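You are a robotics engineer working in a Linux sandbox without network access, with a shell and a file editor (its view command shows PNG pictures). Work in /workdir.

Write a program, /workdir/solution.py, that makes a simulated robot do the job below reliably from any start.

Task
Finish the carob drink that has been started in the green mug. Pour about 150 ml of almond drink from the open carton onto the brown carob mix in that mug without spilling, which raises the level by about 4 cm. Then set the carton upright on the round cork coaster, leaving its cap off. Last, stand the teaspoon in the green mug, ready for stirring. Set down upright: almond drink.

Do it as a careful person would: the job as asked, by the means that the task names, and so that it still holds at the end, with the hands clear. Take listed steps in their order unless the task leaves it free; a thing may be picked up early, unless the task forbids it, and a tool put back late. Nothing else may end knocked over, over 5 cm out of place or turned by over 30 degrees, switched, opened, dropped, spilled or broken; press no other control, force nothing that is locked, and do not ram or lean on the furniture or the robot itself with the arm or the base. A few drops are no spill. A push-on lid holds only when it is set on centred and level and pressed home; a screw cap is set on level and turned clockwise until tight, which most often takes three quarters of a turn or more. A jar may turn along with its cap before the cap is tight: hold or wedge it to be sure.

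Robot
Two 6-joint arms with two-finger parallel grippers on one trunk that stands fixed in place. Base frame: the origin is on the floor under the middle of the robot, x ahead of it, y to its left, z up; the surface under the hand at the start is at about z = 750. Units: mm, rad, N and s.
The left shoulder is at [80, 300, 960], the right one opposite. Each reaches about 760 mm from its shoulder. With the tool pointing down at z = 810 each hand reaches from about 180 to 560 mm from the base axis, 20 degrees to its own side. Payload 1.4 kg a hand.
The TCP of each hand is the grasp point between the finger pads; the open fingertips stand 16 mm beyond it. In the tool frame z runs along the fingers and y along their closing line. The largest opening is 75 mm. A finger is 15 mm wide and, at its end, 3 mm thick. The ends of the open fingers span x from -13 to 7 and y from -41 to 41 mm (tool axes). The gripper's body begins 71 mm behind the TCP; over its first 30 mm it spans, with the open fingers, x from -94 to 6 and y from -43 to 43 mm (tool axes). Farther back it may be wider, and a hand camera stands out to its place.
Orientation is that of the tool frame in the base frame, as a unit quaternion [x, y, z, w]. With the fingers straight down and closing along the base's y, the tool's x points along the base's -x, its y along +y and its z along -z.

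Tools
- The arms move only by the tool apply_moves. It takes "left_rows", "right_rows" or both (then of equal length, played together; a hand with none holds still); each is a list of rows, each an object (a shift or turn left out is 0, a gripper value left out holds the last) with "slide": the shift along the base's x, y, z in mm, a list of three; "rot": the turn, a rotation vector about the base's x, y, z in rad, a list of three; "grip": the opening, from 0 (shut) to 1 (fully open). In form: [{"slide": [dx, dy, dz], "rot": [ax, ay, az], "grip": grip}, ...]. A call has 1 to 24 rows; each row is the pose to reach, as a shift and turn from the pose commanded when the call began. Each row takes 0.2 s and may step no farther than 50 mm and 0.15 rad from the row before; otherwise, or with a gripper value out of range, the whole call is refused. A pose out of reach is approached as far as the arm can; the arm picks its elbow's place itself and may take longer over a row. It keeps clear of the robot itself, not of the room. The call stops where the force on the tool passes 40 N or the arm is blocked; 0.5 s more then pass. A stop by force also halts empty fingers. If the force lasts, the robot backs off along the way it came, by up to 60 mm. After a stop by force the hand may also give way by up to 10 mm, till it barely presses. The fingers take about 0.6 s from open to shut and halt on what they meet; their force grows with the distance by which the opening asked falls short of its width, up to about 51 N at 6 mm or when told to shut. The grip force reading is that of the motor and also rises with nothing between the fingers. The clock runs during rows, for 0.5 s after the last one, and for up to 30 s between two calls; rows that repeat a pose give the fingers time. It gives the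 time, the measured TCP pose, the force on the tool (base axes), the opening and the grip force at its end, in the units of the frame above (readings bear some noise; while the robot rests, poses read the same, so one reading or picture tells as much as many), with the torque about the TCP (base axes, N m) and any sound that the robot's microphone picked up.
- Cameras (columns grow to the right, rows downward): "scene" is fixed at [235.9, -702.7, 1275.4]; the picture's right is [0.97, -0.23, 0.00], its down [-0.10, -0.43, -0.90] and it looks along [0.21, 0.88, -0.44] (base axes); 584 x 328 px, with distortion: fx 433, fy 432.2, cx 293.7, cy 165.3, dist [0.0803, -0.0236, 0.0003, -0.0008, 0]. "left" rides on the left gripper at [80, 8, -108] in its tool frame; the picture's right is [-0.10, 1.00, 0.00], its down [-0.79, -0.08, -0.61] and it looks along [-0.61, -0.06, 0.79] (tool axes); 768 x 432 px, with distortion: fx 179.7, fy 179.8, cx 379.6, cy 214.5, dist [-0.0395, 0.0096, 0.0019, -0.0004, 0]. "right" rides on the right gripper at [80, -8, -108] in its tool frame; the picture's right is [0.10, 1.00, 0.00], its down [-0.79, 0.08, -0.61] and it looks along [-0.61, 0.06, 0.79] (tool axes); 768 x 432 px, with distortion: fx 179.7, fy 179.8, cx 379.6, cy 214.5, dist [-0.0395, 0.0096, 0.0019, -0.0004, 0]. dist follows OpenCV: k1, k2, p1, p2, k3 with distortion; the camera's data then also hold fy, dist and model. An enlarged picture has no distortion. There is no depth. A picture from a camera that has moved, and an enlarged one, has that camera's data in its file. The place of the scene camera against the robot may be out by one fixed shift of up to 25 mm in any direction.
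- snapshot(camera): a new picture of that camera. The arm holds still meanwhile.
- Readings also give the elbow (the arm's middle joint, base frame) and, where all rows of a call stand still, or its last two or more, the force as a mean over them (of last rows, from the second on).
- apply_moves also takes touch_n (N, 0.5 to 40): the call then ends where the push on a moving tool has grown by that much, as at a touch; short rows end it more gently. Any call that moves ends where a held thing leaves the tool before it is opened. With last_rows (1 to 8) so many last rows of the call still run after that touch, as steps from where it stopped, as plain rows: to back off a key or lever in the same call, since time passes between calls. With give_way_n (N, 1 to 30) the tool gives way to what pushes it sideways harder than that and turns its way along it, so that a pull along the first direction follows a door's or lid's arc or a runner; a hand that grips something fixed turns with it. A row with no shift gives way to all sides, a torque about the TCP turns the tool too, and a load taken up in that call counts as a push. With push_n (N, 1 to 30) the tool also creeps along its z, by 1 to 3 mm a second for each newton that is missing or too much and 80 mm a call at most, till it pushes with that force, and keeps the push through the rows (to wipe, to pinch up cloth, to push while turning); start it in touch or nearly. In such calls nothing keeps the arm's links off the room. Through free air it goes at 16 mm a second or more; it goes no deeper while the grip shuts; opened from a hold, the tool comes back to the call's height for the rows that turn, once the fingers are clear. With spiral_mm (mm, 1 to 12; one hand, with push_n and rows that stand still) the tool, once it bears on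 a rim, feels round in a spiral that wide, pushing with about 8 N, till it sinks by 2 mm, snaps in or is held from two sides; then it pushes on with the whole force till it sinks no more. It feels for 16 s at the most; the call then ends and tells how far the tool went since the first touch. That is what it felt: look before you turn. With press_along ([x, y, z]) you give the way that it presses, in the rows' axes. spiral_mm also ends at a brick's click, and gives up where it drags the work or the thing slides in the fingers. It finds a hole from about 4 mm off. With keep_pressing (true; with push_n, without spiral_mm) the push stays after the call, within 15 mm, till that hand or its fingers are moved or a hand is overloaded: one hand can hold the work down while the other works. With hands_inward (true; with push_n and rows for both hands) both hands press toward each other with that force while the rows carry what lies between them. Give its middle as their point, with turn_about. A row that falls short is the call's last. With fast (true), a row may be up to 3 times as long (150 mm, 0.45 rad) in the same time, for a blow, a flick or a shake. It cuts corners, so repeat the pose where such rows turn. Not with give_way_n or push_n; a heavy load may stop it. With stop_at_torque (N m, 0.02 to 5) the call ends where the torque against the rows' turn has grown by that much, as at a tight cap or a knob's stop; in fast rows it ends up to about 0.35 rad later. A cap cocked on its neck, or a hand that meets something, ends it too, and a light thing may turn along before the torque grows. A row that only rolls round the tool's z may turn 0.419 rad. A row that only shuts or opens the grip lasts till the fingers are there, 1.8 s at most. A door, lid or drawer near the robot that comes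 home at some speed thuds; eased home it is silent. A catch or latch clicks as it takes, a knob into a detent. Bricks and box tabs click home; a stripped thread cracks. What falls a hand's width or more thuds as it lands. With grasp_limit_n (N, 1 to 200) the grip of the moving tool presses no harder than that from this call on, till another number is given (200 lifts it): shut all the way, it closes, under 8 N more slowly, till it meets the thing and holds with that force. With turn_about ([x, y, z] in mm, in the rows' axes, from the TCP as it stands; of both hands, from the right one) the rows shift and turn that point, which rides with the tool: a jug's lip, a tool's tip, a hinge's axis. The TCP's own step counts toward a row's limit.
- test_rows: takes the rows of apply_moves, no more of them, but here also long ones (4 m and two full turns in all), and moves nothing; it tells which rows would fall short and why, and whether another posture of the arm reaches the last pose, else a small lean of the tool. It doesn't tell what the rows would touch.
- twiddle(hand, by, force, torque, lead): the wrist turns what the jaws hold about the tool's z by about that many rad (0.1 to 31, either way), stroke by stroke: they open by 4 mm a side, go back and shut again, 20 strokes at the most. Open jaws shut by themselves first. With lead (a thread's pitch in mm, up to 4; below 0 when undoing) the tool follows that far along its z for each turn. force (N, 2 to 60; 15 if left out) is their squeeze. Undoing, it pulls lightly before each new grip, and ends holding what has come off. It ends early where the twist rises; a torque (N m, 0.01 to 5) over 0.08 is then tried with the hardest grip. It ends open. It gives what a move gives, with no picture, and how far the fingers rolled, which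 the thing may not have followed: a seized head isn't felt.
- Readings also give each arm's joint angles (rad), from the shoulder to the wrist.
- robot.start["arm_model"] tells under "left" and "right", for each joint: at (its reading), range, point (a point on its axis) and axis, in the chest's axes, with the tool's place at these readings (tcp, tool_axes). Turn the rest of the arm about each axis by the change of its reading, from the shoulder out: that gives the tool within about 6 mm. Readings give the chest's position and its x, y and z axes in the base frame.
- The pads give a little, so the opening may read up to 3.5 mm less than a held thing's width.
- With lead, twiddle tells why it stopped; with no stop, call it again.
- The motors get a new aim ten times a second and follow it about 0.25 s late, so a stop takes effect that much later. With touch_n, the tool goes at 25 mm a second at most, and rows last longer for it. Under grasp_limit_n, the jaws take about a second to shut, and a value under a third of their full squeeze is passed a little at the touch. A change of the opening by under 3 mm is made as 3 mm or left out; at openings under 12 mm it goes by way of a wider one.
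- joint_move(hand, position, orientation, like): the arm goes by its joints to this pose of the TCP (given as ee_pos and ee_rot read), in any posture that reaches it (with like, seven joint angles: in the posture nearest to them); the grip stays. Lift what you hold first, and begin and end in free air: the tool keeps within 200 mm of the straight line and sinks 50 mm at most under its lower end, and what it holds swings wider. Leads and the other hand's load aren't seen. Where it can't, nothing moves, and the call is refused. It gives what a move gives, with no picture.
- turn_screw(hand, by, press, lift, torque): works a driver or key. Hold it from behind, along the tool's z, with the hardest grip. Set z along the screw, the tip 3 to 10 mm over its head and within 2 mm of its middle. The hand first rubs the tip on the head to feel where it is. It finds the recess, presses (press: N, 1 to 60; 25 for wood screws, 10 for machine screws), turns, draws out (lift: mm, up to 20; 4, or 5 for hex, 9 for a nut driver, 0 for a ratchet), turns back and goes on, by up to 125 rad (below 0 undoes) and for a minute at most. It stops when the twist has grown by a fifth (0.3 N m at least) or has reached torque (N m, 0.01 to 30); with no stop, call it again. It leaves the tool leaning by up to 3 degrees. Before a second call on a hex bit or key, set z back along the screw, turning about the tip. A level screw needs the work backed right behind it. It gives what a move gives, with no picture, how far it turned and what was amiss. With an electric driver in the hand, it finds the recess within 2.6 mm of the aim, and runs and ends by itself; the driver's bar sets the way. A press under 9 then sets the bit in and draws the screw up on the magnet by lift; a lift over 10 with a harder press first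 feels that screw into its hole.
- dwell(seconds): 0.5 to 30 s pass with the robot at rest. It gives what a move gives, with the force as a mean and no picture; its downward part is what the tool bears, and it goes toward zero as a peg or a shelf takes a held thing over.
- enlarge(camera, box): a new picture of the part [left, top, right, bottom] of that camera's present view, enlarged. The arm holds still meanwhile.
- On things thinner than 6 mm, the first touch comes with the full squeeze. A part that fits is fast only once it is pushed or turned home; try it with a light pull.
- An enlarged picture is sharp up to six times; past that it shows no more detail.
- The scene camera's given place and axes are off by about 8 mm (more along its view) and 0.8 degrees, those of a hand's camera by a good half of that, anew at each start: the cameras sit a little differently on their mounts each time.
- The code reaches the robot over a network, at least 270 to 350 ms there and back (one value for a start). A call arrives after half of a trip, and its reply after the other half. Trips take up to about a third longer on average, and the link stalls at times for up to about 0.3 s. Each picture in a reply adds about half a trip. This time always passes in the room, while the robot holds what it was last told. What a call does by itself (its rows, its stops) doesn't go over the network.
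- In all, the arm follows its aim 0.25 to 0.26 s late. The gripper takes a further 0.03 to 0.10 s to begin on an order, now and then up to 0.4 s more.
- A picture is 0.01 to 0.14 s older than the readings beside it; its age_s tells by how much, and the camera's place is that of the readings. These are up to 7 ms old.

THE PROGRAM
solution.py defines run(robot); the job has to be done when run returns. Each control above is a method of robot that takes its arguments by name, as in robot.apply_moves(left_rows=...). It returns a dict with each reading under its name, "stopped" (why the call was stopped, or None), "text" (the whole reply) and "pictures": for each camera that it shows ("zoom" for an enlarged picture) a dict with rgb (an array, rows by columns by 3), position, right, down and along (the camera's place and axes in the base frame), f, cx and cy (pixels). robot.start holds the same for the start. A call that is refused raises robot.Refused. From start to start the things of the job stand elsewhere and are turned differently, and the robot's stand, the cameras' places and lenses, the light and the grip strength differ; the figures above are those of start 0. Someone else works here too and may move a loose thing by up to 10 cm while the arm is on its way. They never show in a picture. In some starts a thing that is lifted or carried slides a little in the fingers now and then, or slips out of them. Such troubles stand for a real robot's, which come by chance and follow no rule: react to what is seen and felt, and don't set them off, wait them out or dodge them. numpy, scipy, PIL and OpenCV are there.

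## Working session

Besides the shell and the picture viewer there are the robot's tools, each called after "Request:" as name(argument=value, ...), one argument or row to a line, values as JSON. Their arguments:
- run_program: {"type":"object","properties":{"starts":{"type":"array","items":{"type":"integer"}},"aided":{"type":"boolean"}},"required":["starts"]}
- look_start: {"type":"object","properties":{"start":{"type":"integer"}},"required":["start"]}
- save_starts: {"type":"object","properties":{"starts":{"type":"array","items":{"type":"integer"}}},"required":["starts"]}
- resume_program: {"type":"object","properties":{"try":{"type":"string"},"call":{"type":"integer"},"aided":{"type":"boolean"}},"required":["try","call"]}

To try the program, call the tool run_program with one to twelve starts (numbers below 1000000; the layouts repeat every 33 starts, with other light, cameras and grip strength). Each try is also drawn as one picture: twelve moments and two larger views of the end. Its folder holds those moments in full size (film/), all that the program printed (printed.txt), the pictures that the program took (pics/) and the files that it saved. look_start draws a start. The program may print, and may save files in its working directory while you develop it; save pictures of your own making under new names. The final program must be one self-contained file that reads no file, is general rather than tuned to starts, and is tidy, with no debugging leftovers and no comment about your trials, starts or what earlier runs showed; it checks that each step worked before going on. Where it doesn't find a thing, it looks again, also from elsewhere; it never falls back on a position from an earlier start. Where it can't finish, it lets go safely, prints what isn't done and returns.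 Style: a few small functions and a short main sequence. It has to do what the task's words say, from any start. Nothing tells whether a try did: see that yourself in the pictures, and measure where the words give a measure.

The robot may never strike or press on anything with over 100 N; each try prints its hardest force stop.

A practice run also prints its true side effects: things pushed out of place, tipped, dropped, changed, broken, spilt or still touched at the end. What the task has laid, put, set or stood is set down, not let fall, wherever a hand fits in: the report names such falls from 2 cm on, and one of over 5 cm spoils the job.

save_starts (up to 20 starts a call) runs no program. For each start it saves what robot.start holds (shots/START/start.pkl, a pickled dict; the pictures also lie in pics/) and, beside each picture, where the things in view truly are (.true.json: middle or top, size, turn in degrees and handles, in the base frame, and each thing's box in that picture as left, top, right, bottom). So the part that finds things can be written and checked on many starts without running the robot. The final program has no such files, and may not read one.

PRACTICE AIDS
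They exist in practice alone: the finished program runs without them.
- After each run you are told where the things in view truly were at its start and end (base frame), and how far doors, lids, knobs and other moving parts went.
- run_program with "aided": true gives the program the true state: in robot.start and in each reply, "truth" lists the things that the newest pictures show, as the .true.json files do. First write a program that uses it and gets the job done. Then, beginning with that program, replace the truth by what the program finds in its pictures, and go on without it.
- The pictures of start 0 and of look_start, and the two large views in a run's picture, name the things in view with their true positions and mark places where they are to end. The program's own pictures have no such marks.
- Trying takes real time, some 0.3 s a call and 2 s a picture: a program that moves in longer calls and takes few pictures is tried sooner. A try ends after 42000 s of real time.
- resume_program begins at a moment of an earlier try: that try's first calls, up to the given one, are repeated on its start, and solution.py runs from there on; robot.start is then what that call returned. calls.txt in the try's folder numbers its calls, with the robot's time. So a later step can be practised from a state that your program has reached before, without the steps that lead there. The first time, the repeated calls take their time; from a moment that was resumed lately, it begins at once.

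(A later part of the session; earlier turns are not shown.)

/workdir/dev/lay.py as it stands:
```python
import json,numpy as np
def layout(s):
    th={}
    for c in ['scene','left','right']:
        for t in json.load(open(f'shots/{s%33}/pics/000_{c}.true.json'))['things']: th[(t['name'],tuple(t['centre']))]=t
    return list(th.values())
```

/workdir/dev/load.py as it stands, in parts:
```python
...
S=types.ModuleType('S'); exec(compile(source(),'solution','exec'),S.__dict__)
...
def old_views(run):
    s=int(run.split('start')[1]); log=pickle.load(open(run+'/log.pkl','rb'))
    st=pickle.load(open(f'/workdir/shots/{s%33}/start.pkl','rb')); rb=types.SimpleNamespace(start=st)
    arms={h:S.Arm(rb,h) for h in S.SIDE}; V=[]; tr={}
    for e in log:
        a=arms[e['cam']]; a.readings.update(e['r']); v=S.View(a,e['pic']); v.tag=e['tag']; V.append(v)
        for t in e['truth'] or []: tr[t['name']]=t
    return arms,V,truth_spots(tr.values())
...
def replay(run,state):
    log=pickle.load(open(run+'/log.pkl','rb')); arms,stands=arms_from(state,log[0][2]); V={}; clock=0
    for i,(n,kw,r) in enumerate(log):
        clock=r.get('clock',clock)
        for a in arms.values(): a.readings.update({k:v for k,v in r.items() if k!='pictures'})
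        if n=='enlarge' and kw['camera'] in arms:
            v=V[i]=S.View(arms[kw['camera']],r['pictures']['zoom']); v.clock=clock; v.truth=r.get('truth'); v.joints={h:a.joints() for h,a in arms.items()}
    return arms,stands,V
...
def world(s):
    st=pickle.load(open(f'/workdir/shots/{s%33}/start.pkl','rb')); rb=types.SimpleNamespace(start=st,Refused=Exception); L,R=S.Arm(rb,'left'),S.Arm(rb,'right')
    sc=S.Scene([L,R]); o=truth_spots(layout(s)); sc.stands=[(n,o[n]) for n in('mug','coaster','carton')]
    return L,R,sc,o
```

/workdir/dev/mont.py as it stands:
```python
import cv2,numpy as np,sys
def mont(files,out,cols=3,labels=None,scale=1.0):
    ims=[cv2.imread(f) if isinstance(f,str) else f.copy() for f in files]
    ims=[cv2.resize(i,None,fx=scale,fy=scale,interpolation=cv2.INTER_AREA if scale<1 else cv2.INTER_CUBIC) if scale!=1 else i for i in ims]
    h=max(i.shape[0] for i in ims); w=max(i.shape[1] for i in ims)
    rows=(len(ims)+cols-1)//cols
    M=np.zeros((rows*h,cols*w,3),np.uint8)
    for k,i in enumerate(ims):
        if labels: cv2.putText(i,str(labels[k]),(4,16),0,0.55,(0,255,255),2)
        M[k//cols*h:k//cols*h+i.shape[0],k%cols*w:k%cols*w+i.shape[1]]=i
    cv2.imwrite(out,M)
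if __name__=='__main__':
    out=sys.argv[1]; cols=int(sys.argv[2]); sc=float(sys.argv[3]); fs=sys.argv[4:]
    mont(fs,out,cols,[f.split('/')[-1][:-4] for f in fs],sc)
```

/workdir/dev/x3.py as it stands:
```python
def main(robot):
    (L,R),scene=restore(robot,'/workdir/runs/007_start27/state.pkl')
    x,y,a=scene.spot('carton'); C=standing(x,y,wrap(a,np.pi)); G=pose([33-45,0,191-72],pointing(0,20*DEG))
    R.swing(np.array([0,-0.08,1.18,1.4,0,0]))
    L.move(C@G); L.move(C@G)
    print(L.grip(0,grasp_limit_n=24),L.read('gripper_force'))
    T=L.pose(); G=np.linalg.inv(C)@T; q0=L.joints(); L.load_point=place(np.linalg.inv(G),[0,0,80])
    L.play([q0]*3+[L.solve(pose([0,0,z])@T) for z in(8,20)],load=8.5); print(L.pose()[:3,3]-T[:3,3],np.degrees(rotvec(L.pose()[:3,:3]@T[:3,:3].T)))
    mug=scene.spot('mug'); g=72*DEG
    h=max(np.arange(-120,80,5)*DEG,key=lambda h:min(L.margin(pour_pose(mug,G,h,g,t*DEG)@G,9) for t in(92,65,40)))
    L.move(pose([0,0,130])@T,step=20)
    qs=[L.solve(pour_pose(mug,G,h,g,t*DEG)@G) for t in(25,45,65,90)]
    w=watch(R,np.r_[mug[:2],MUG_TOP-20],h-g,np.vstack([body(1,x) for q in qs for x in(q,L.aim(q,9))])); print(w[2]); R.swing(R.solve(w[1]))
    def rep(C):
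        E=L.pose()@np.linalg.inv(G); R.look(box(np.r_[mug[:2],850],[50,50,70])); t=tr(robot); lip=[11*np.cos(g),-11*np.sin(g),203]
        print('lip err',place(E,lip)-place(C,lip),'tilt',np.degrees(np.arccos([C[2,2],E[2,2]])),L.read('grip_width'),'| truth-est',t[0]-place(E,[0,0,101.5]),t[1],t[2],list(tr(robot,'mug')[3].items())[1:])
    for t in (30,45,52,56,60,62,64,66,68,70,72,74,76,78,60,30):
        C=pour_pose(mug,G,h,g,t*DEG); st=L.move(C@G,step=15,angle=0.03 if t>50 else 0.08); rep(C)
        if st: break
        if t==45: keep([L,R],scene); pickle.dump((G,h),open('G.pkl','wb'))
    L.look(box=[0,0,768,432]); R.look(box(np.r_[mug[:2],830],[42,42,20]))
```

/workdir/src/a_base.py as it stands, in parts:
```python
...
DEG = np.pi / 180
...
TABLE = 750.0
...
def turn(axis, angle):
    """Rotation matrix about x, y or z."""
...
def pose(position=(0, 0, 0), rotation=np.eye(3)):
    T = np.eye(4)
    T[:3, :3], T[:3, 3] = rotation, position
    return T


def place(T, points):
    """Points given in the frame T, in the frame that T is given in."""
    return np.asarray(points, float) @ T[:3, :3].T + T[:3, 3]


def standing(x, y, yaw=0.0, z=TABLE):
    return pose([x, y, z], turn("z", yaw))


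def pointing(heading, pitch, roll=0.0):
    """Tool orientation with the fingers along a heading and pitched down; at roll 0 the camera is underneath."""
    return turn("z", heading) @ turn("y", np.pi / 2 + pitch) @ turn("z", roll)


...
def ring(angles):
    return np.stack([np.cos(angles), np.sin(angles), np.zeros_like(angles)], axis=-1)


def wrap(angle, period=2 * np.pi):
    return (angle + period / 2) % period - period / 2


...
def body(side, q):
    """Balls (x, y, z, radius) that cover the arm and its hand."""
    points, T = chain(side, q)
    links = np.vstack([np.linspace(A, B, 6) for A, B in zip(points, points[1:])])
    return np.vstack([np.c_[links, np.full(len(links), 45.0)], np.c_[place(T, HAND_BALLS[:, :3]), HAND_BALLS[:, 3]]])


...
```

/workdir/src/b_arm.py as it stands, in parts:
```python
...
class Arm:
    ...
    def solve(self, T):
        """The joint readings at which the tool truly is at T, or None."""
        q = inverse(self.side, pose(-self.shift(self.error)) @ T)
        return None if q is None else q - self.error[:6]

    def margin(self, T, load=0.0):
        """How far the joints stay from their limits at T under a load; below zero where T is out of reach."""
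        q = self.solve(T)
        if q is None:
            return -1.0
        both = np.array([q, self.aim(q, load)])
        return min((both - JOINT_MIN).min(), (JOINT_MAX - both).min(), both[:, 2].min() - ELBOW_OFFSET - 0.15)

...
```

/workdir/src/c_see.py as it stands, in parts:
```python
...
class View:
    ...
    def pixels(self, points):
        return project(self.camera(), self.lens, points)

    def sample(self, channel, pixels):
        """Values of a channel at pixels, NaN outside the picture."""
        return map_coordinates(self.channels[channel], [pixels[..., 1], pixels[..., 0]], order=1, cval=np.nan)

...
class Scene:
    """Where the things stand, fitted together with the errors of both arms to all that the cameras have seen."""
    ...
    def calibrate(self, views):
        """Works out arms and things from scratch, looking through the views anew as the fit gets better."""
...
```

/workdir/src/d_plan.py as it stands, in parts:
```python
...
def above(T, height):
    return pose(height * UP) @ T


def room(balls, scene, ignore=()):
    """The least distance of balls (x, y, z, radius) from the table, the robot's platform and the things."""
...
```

View /workdir/dev/m.png

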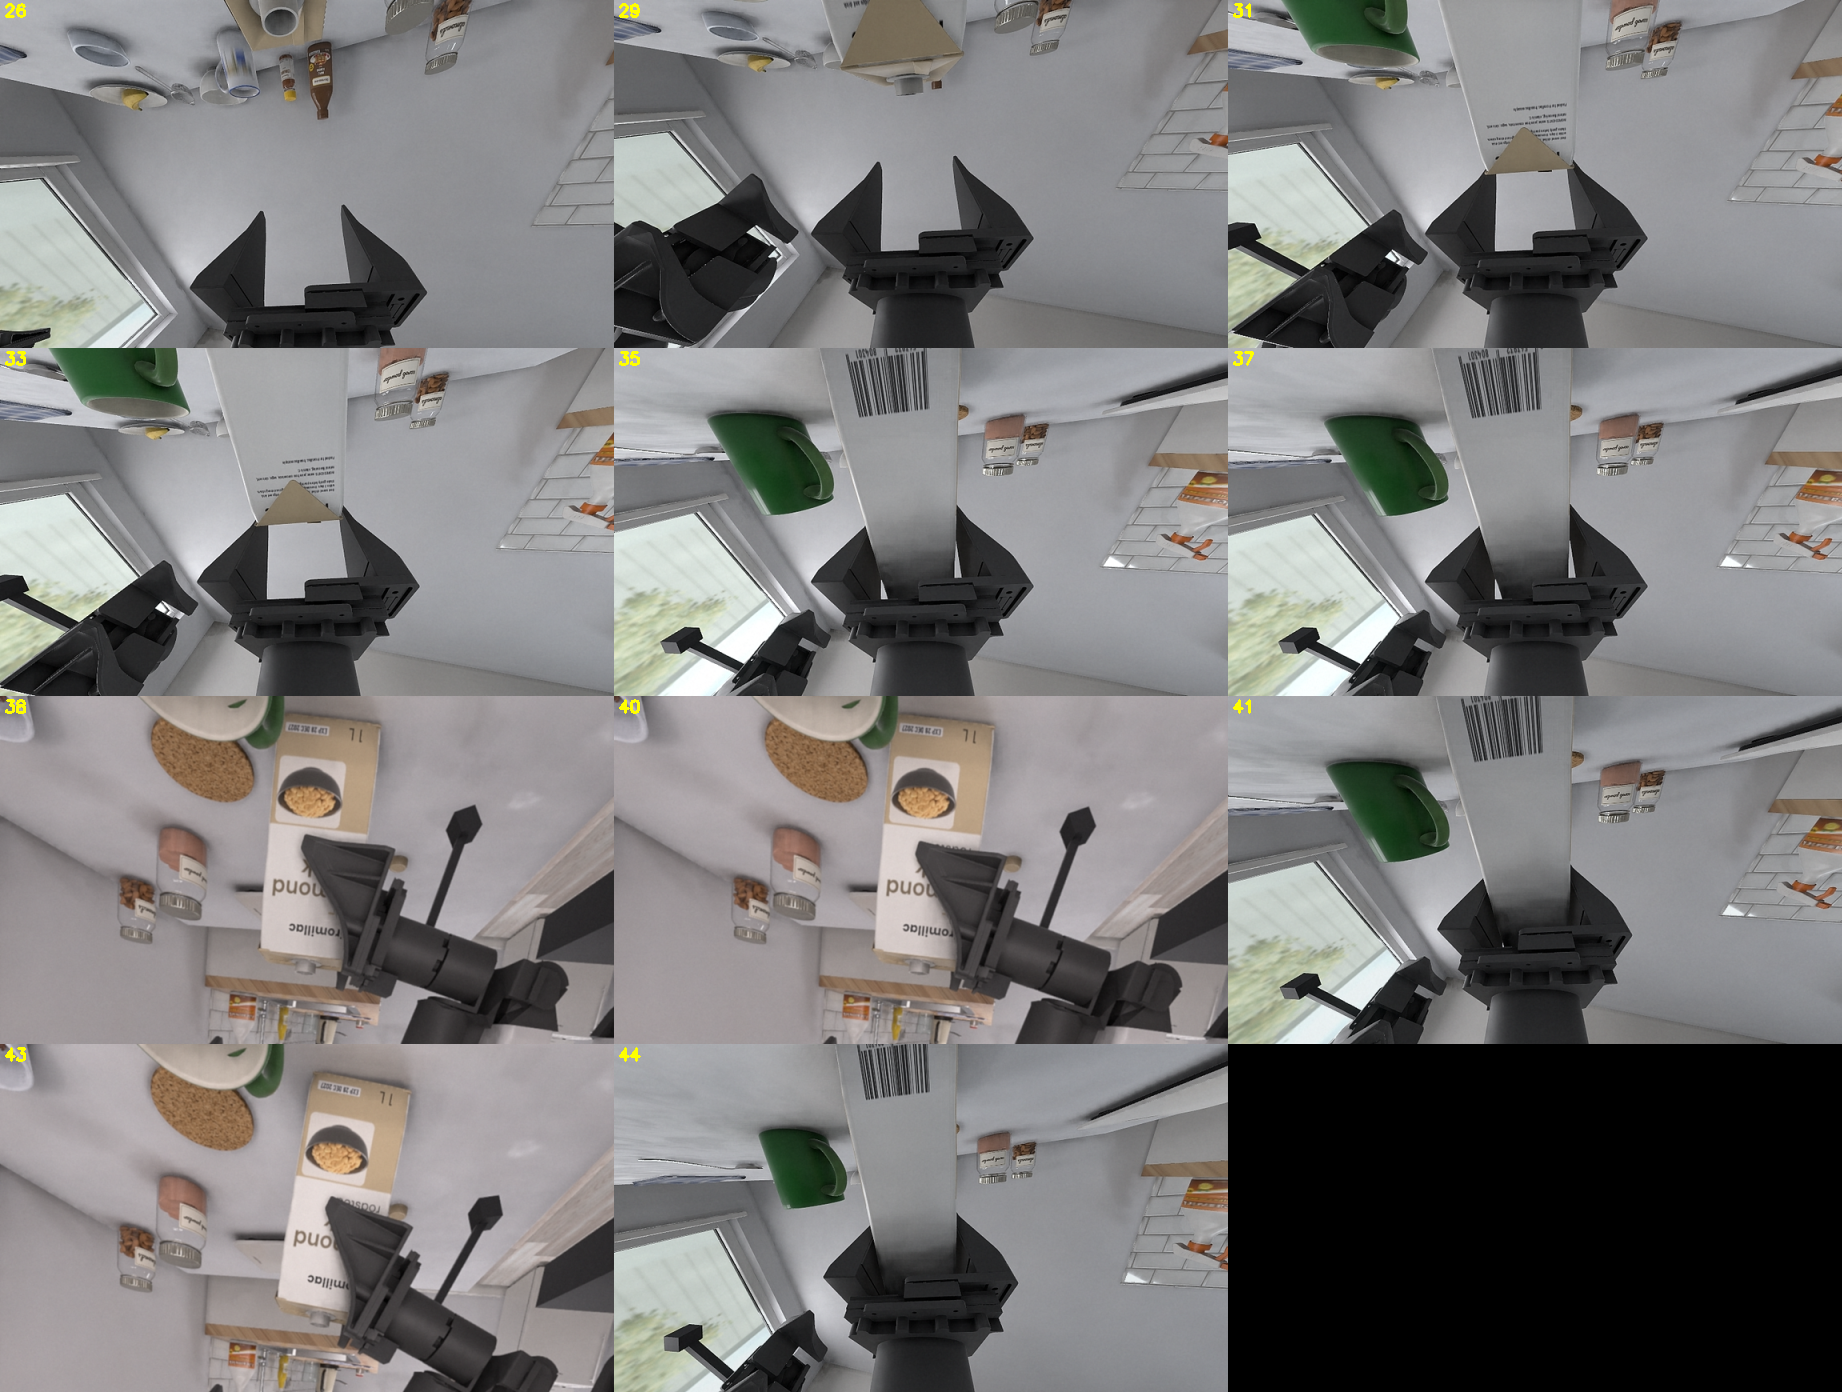

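```bash
cd /workdir; cat > dev/t.py <<'E'
from load import *
from mont import mont
import cv2
arms,stands,V=replay('runs/007_start27','runs/007_start27/state.pkl')
spot=[s for n,s in stands if n=='carton'][-1]; C=S.standing(spot[0],spot[1],S.wrap(spot[2],np.pi)); ims=[]
for i in (29,31,33):
    v=V[i]; y,z=np.meshgrid(np.arange(-45,45,.25),np.arange(205,135,-.25)); P=S.place(C,np.dstack([np.full(y.shape,-46.),y,z]))
    b=np.nan_to_num(v.sample('beige',v.pixels(P))); im=cv2.cvtColor(np.uint8(b*255),cv2.COLOR_GRAY2BGR)
    for k in range(0,360,40): cv2.line(im,(k+20,0),(k+20,280),(0,0,255)); cv2.line(im,(0,k+20),(360,k+20),(0,0,255))
    ims.append(im)
for s in (33,34,35,36):
    a,W,tr=old_views(f'runs/006_start{s}'); sc=S.Scene(list(a.values())); sc.calibrate([v for v in W if v.tag=='survey'])
    v=W[-1]; T=S.standing(*tr['spoon']); x,y=np.meshgrid(np.arange(-90,90,.5),np.arange(35,-35,-.5)); P=S.place(T,np.dstack([x,y,np.full(x.shape,6.)]))
    b=np.exp(np.nan_to_num(v.sample('light',v.pixels(P)))); im=cv2.cvtColor(np.uint8(np.clip(b,0,255)),cv2.COLOR_GRAY2BGR)
    for k in range(0,360,40): cv2.line(im,(k,0),(k,15),(0,0,255))
    cv2.line(im,(0,70),(20,70),(0,0,255)); ims.append(im)
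mont(ims,'dev/m.png',4,None,1.3)
E
python3 dev/t.py
```

```text
(no output)
```

View /workdir/dev/m.png

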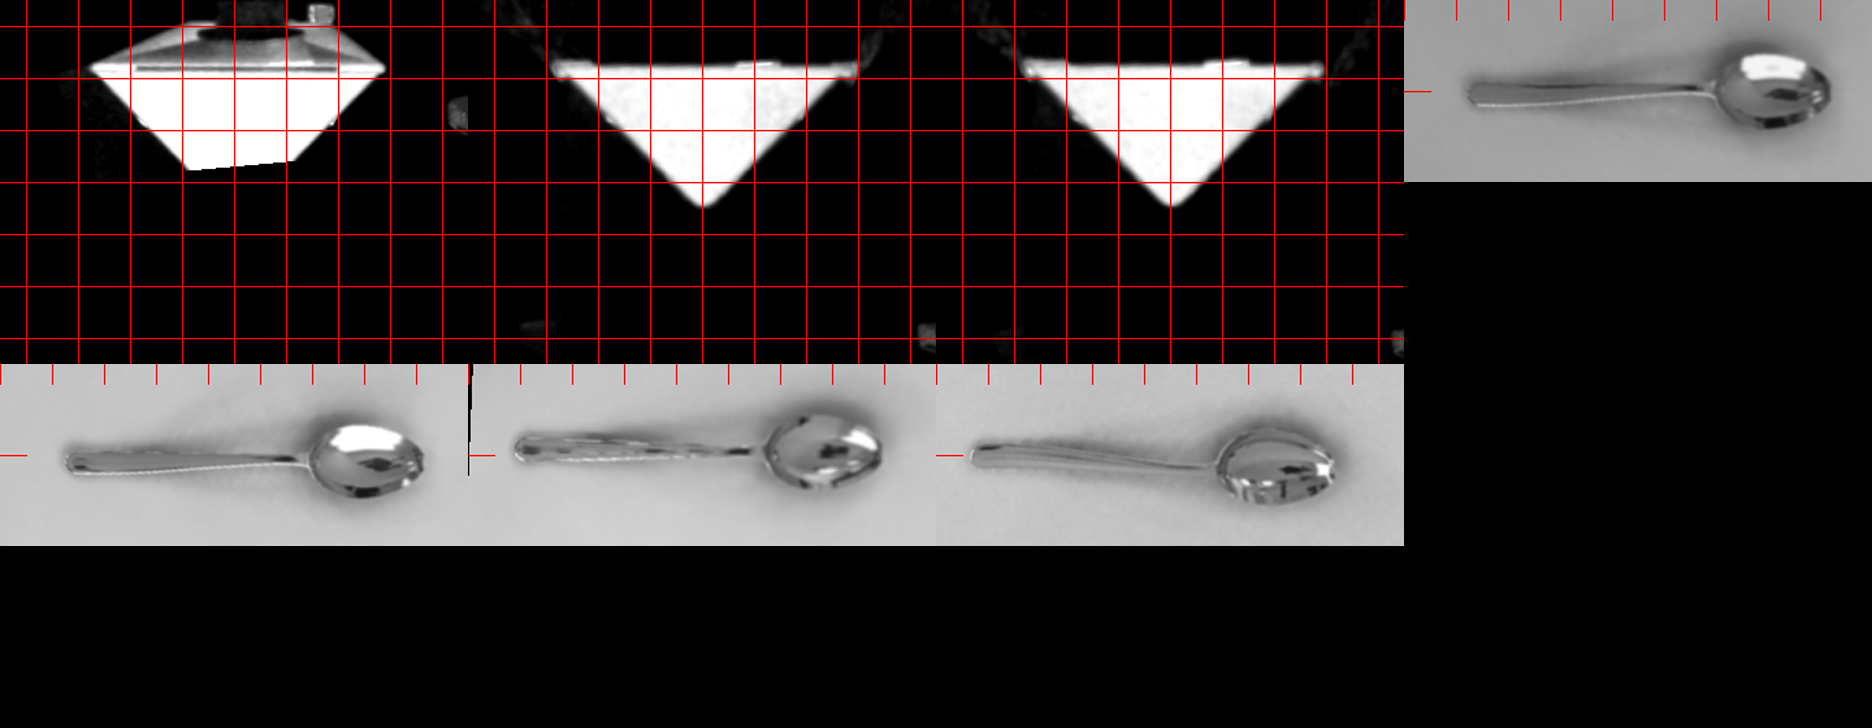

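```bash
cd /workdir; cat > dev/t.py <<'E'
from load import *
globals().update({k:v for k,v in S.__dict__.items() if not k.startswith('__')})
def spoon_grip(lean,side=1,at=-48):
    R=pointing(np.pi,np.pi/2+lean) if side>0 else pointing(0,np.pi/2-lean)
    tip=min(([7,0,16],[-8,0,16]),key=lambda p:(R@p)[2])
    return pose([at,0,0]-R@tip,R)
def in_mug(mug,h,psi=10*DEG):
    R=turn('z',h)@turn('y',psi)@turn('z',np.pi)@turn('y',np.pi/2)
    return pose(np.r_[mug[:2],TABLE+9]-8*ring(np.array(h))-R@[70,0,12],R)
for s in range(33):
    L,R,sc,o=world(s); sc.stands[2]=('carton',np.r_[o['coaster'][:2],0]); out=[]
    for side in (1,-1):
      row=[]
      for lean in ((-20,-10,0,10,20,30) if side>0 else (10,20,30)):
        G=spoon_grip(lean*DEG,side); T=standing(*o['spoon'])@G
        p=min(R.margin(T),R.margin(above(T,60)))
        def e(h):
            T=in_mug(o['mug'],h)@G; m=min(R.margin(T),R.margin(above(T,110)))
            if m<0: return m
            B=body(-1,R.solve(T)); B=B[(B[:,3]!=20)|(np.arange(len(B))<23)]; B=B[(B[:,3]!=12)]
            return min(m,room(B,sc)/100)
        m,h=max((e(h*DEG),h) for h in range(-60,181,10))
        row.append(f'{p:5.2f}/{m:5.2f}@{h:3d}')
      out.append(' '.join(row))
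    print(s,' || '.join(out))
E
python3 dev/t.py
```

```text
0 -0.03/-0.22@ 10  0.07/ 0.02@ 60  0.16/ 0.13@-20  0.20/ 0.25@ 80  0.27/ 0.29@ 30  0.35/ 0.30@110 ||  0.79/-0.11@-30  0.89/-0.02@-10  0.88/ 0.04@-20
1 -0.43/-0.29@ 70 -0.34/ 0.02@-10 -0.25/ 0.13@ 10 -0.22/ 0.25@ 20 -0.15/ 0.29@ 20 -0.09/ 0.30@ 70 ||  0.91/-0.03@-40  0.75/-0.11@-30  0.61/ 0.04@-20
2 -0.94/-0.12@ 30 -0.91/ 0.02@ 40 -0.87/ 0.13@ 60 -0.86/ 0.25@-20 -0.83/ 0.29@ 10 -0.80/ 0.30@ 30 ||  0.61/-0.18@-30  0.42/-0.30@-20  0.24/-0.20@-20
3 -1.00/-0.33@  0 -1.00/ 0.02@-30  0.15/ 0.13@ 40  0.27/ 0.25@100  0.36/ 0.29@ 30  0.41/ 0.30@ 60 || -1.00/-0.16@ 90  0.08/-0.01@ 90  0.32/ 0.04@ 90
4  0.45/-0.38@ 10  0.61/ 0.02@ 80  0.79/ 0.13@100  0.69/ 0.25@ 70  0.52/ 0.29@ 30  0.34/ 0.30@ 70 || -0.51/-0.03@100 -0.60/-0.08@-40 -0.69/ 0.04@-20
5  0.77/-0.45@ 10  0.93/ 0.02@-10  0.72/ 0.13@-30  0.52/ 0.25@ 40  0.30/ 0.29@ 70  0.07/ 0.30@ 80 || -0.68/-0.04@120 -0.73/-0.01@-40 -0.79/ 0.04@100
6 -0.73/-0.09@ 80 -0.67/ 0.02@ 30 -0.61/ 0.13@ 40 -0.59/ 0.25@ 80 -0.54/ 0.29@ 30 -0.51/ 0.30@ 50 ||  0.87/-0.17@110  0.68/-0.07@100  0.50/ 0.04@110
7  0.42/-0.24@ 10 -1.00/ 0.02@ 30 -1.00/ 0.13@ 60 -1.00/ 0.25@ 60 -1.00/ 0.29@ 40 -1.00/ 0.30@110 || -1.00/-0.12@-10 -1.00/-0.11@-20 -1.00/ 0.04@120
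8 -0.90/-0.09@ 70 -0.87/ 0.02@-20 -0.84/ 0.13@100 -0.83/ 0.25@-20 -0.80/ 0.29@ 70 -0.79/ 0.30@ 80 ||  0.92/-0.05@-30  0.72/-0.01@ 90  0.53/ 0.04@-30
9  0.94/-0.00@ 20  0.88/ 0.02@ 60  0.63/ 0.13@ 90  0.42/ 0.25@ 40  0.16/ 0.29@ 70 -0.14/ 0.30@ 70 || -0.79/-0.13@-30 -0.83/-0.01@ 90 -0.87/ 0.04@ 90
10 -0.90/-0.32@  0 -0.87/ 0.02@-30 -0.84/ 0.13@-40 -0.83/ 0.25@ 60 -0.81/ 0.29@100 -0.81/ 0.30@ 90 ||  0.90/-0.06@ 90  0.87/-0.02@110  0.67/ 0.04@ 90
11  1.07/-0.06@  0  0.82/ 0.02@-30  0.56/ 0.13@110  0.34/ 0.25@ 30  0.04/ 0.29@ 30 -1.00/ 0.30@ 30 || -0.75/-0.11@100 -0.79/-0.08@110 -0.83/ 0.04@100
12 -0.60/-0.11@  0 -0.55/ 0.02@-30 -0.50/ 0.13@ 40 -0.48/ 0.25@  0 -0.46/ 0.29@100 -0.45/ 0.30@ 60 ||  0.67/-0.07@100  0.93/-0.11@110  1.16/ 0.04@-30
13  0.71/-0.47@  0  0.24/ 0.02@ 70 -1.00/ 0.13@100 -1.00/ 0.25@ 60 -1.00/ 0.29@ 40 -1.00/ 0.30@ 80 || -0.52/-0.04@110 -1.00/-0.11@-30 -1.00/ 0.04@-50
14  0.68/-0.02@-30 -0.03/ 0.02@ 20 -1.00/ 0.13@ 60 -1.00/ 0.25@-20 -1.00/ 0.29@ 70 -1.00/ 0.30@ 50 || -0.75/-0.13@-30 -1.00/-0.03@ 90 -1.00/-0.17@-20
15  0.63/-0.11@  0 -1.00/ 0.02@-30 -1.00/ 0.13@ 90 -1.00/ 0.25@ 60 -1.00/ 0.29@100 -1.00/ 0.30@ 30 || -0.94/-0.04@100 -1.00/-0.11@-30 -1.00/ 0.04@-30
16  0.18/-0.34@ 80  0.27/ 0.02@100  0.36/ 0.13@100  0.40/ 0.25@ 60  0.47/ 0.29@ 50  0.55/ 0.30@ 90 ||  0.67/-0.16@-10  0.73/-0.01@-10  0.65/ 0.04@120
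17 -1.00/-0.13@ 70 -1.00/ 0.02@ 30 -0.00/ 0.13@-30  0.02/ 0.25@-20  0.05/ 0.29@  0  0.08/ 0.30@ 30 || -1.00/-0.17@-30  0.24/-0.10@ 90  0.57/ 0.04@100
18 -1.00/-0.29@ 10 -0.70/ 0.02@ 60 -0.66/ 0.13@ 30 -0.66/ 0.25@ 40 -0.65/ 0.29@ 30 -0.65/ 0.30@100 || -1.00/-0.09@100  0.61/-0.03@120  0.97/ 0.04@110
19 -0.02/-0.11@  0  0.10/ 0.02@-30  0.21/ 0.13@ 60  0.26/ 0.25@ 60  0.36/ 0.29@100  0.46/ 0.30@ 80 ||  0.85/-0.17@100  0.77/-0.03@-20  0.71/ 0.04@-20
20  0.90/-0.03@ 90  0.65/ 0.02@ 30  0.37/ 0.13@ 30  0.11/ 0.25@ 40 -1.00/ 0.29@100 -1.00/ 0.30@ 90 || -0.45/-0.17@120 -0.51/-0.08@110 -0.58/ 0.04@-10
21  0.71/-0.32@ 10  0.91/ 0.02@ 10  0.74/ 0.13@ 30  0.55/ 0.25@ 30  0.33/ 0.29@ 70  0.10/ 0.30@ 90 || -0.80/-0.01@120 -0.84/-0.11@-30 -0.88/ 0.04@-30
22  0.78/-0.46@ 10  0.58/ 0.02@-10  0.35/ 0.13@ 40  0.13/ 0.25@ 40 -1.00/ 0.29@ 60 -1.00/ 0.30@ 40 || -0.19/-0.05@120 -0.27/-0.11@-30 -0.36/ 0.04@-40
23 -0.33/-0.00@ 70 -0.22/ 0.02@-20 -0.11/ 0.13@100 -0.06/ 0.25@ 10  0.03/ 0.29@ 60  0.11/ 0.30@ 10 ||  0.79/-0.06@-30  0.66/-0.04@ 90  0.54/ 0.04@-30
24  0.21/-0.00@ 30  0.30/ 0.02@ 60  0.38/ 0.13@ 80  0.42/ 0.25@ 30  0.49/ 0.29@ 60  0.56/ 0.15@ 60 ||  0.60/-0.01@ 90  0.65/-0.11@-30  0.63/-0.02@-30
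25  0.85/-0.30@ 80  0.49/ 0.02@ 30 -1.00/ 0.13@ 40 -1.00/ 0.25@ 40 -1.00/ 0.29@ 90 -1.00/ 0.30@ 40 || -0.91/-0.04@-30 -1.00/-0.11@-30 -1.00/ 0.04@110
26 -0.98/-0.19@  0 -0.96/ 0.02@ 10 -0.94/ 0.13@ 40 -0.93/ 0.25@ 30 -0.91/ 0.29@ 30 -0.89/ 0.30@ 80 ||  0.70/-0.15@-20  0.50/-0.00@-20  0.32/ 0.04@100
27 -1.03/-0.09@  0 -1.03/ 0.02@-20 -1.02/ 0.13@ 30 -1.02/ 0.25@ 20 -1.02/ 0.29@-10 -1.02/ 0.30@ 60 ||  0.73/-0.17@-30  1.03/-0.11@100  1.03/ 0.04@100
28  0.98/-0.10@ 70  0.83/ 0.02@-20  0.68/ 0.13@ 40  0.53/ 0.25@ 20  0.35/ 0.29@-20  0.15/ 0.30@ 40 || -0.15/-0.17@100 -0.25/-0.07@ 90 -0.35/ 0.04@100
29 -0.73/-0.42@  0 -0.68/ 0.02@-30 -0.64/ 0.13@ 60 -0.63/ 0.25@ 40 -0.60/ 0.29@ 30 -0.60/ 0.30@100 ||  0.78/-0.12@ 90  1.04/-0.04@-20  0.95/ 0.04@-40
30  1.06/-0.23@ 80  0.79/ 0.02@-10  0.51/ 0.13@110  0.27/ 0.25@-30 -0.09/ 0.29@ 30 -1.00/ 0.30@ 60 || -0.79/-0.12@100 -0.83/-0.11@110 -0.86/ 0.04@-20
31 -0.14/-0.12@ 20 -0.02/ 0.02@ 50  0.09/ 0.13@ 90  0.14/ 0.25@ 60  0.25/ 0.29@ 50  0.34/ 0.30@ 80 ||  0.80/-0.17@120  0.69/-0.10@  0  0.61/ 0.04@-10
32 -1.00/-0.45@-10 -1.00/ 0.02@-30 -1.00/ 0.13@ 40 -1.00/ 0.25@ 30 -1.00/ 0.29@ 50 -1.00/ 0.30@ 10 || -1.00/-0.12@ 80 -1.00/-0.02@-30 -1.00/ 0.04@ 90
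```

```bash
cd /workdir; python3 dev/mont.py dev/m.png 2 1.1 shots/17/pics/000_scene.png shots/17/pics/000_right.png shots/29/pics/000_scene.png shots/29/pics/000_right.png shots/32/pics/000_scene.png shots/32/pics/000_right.png
```

```text
(no output)
```

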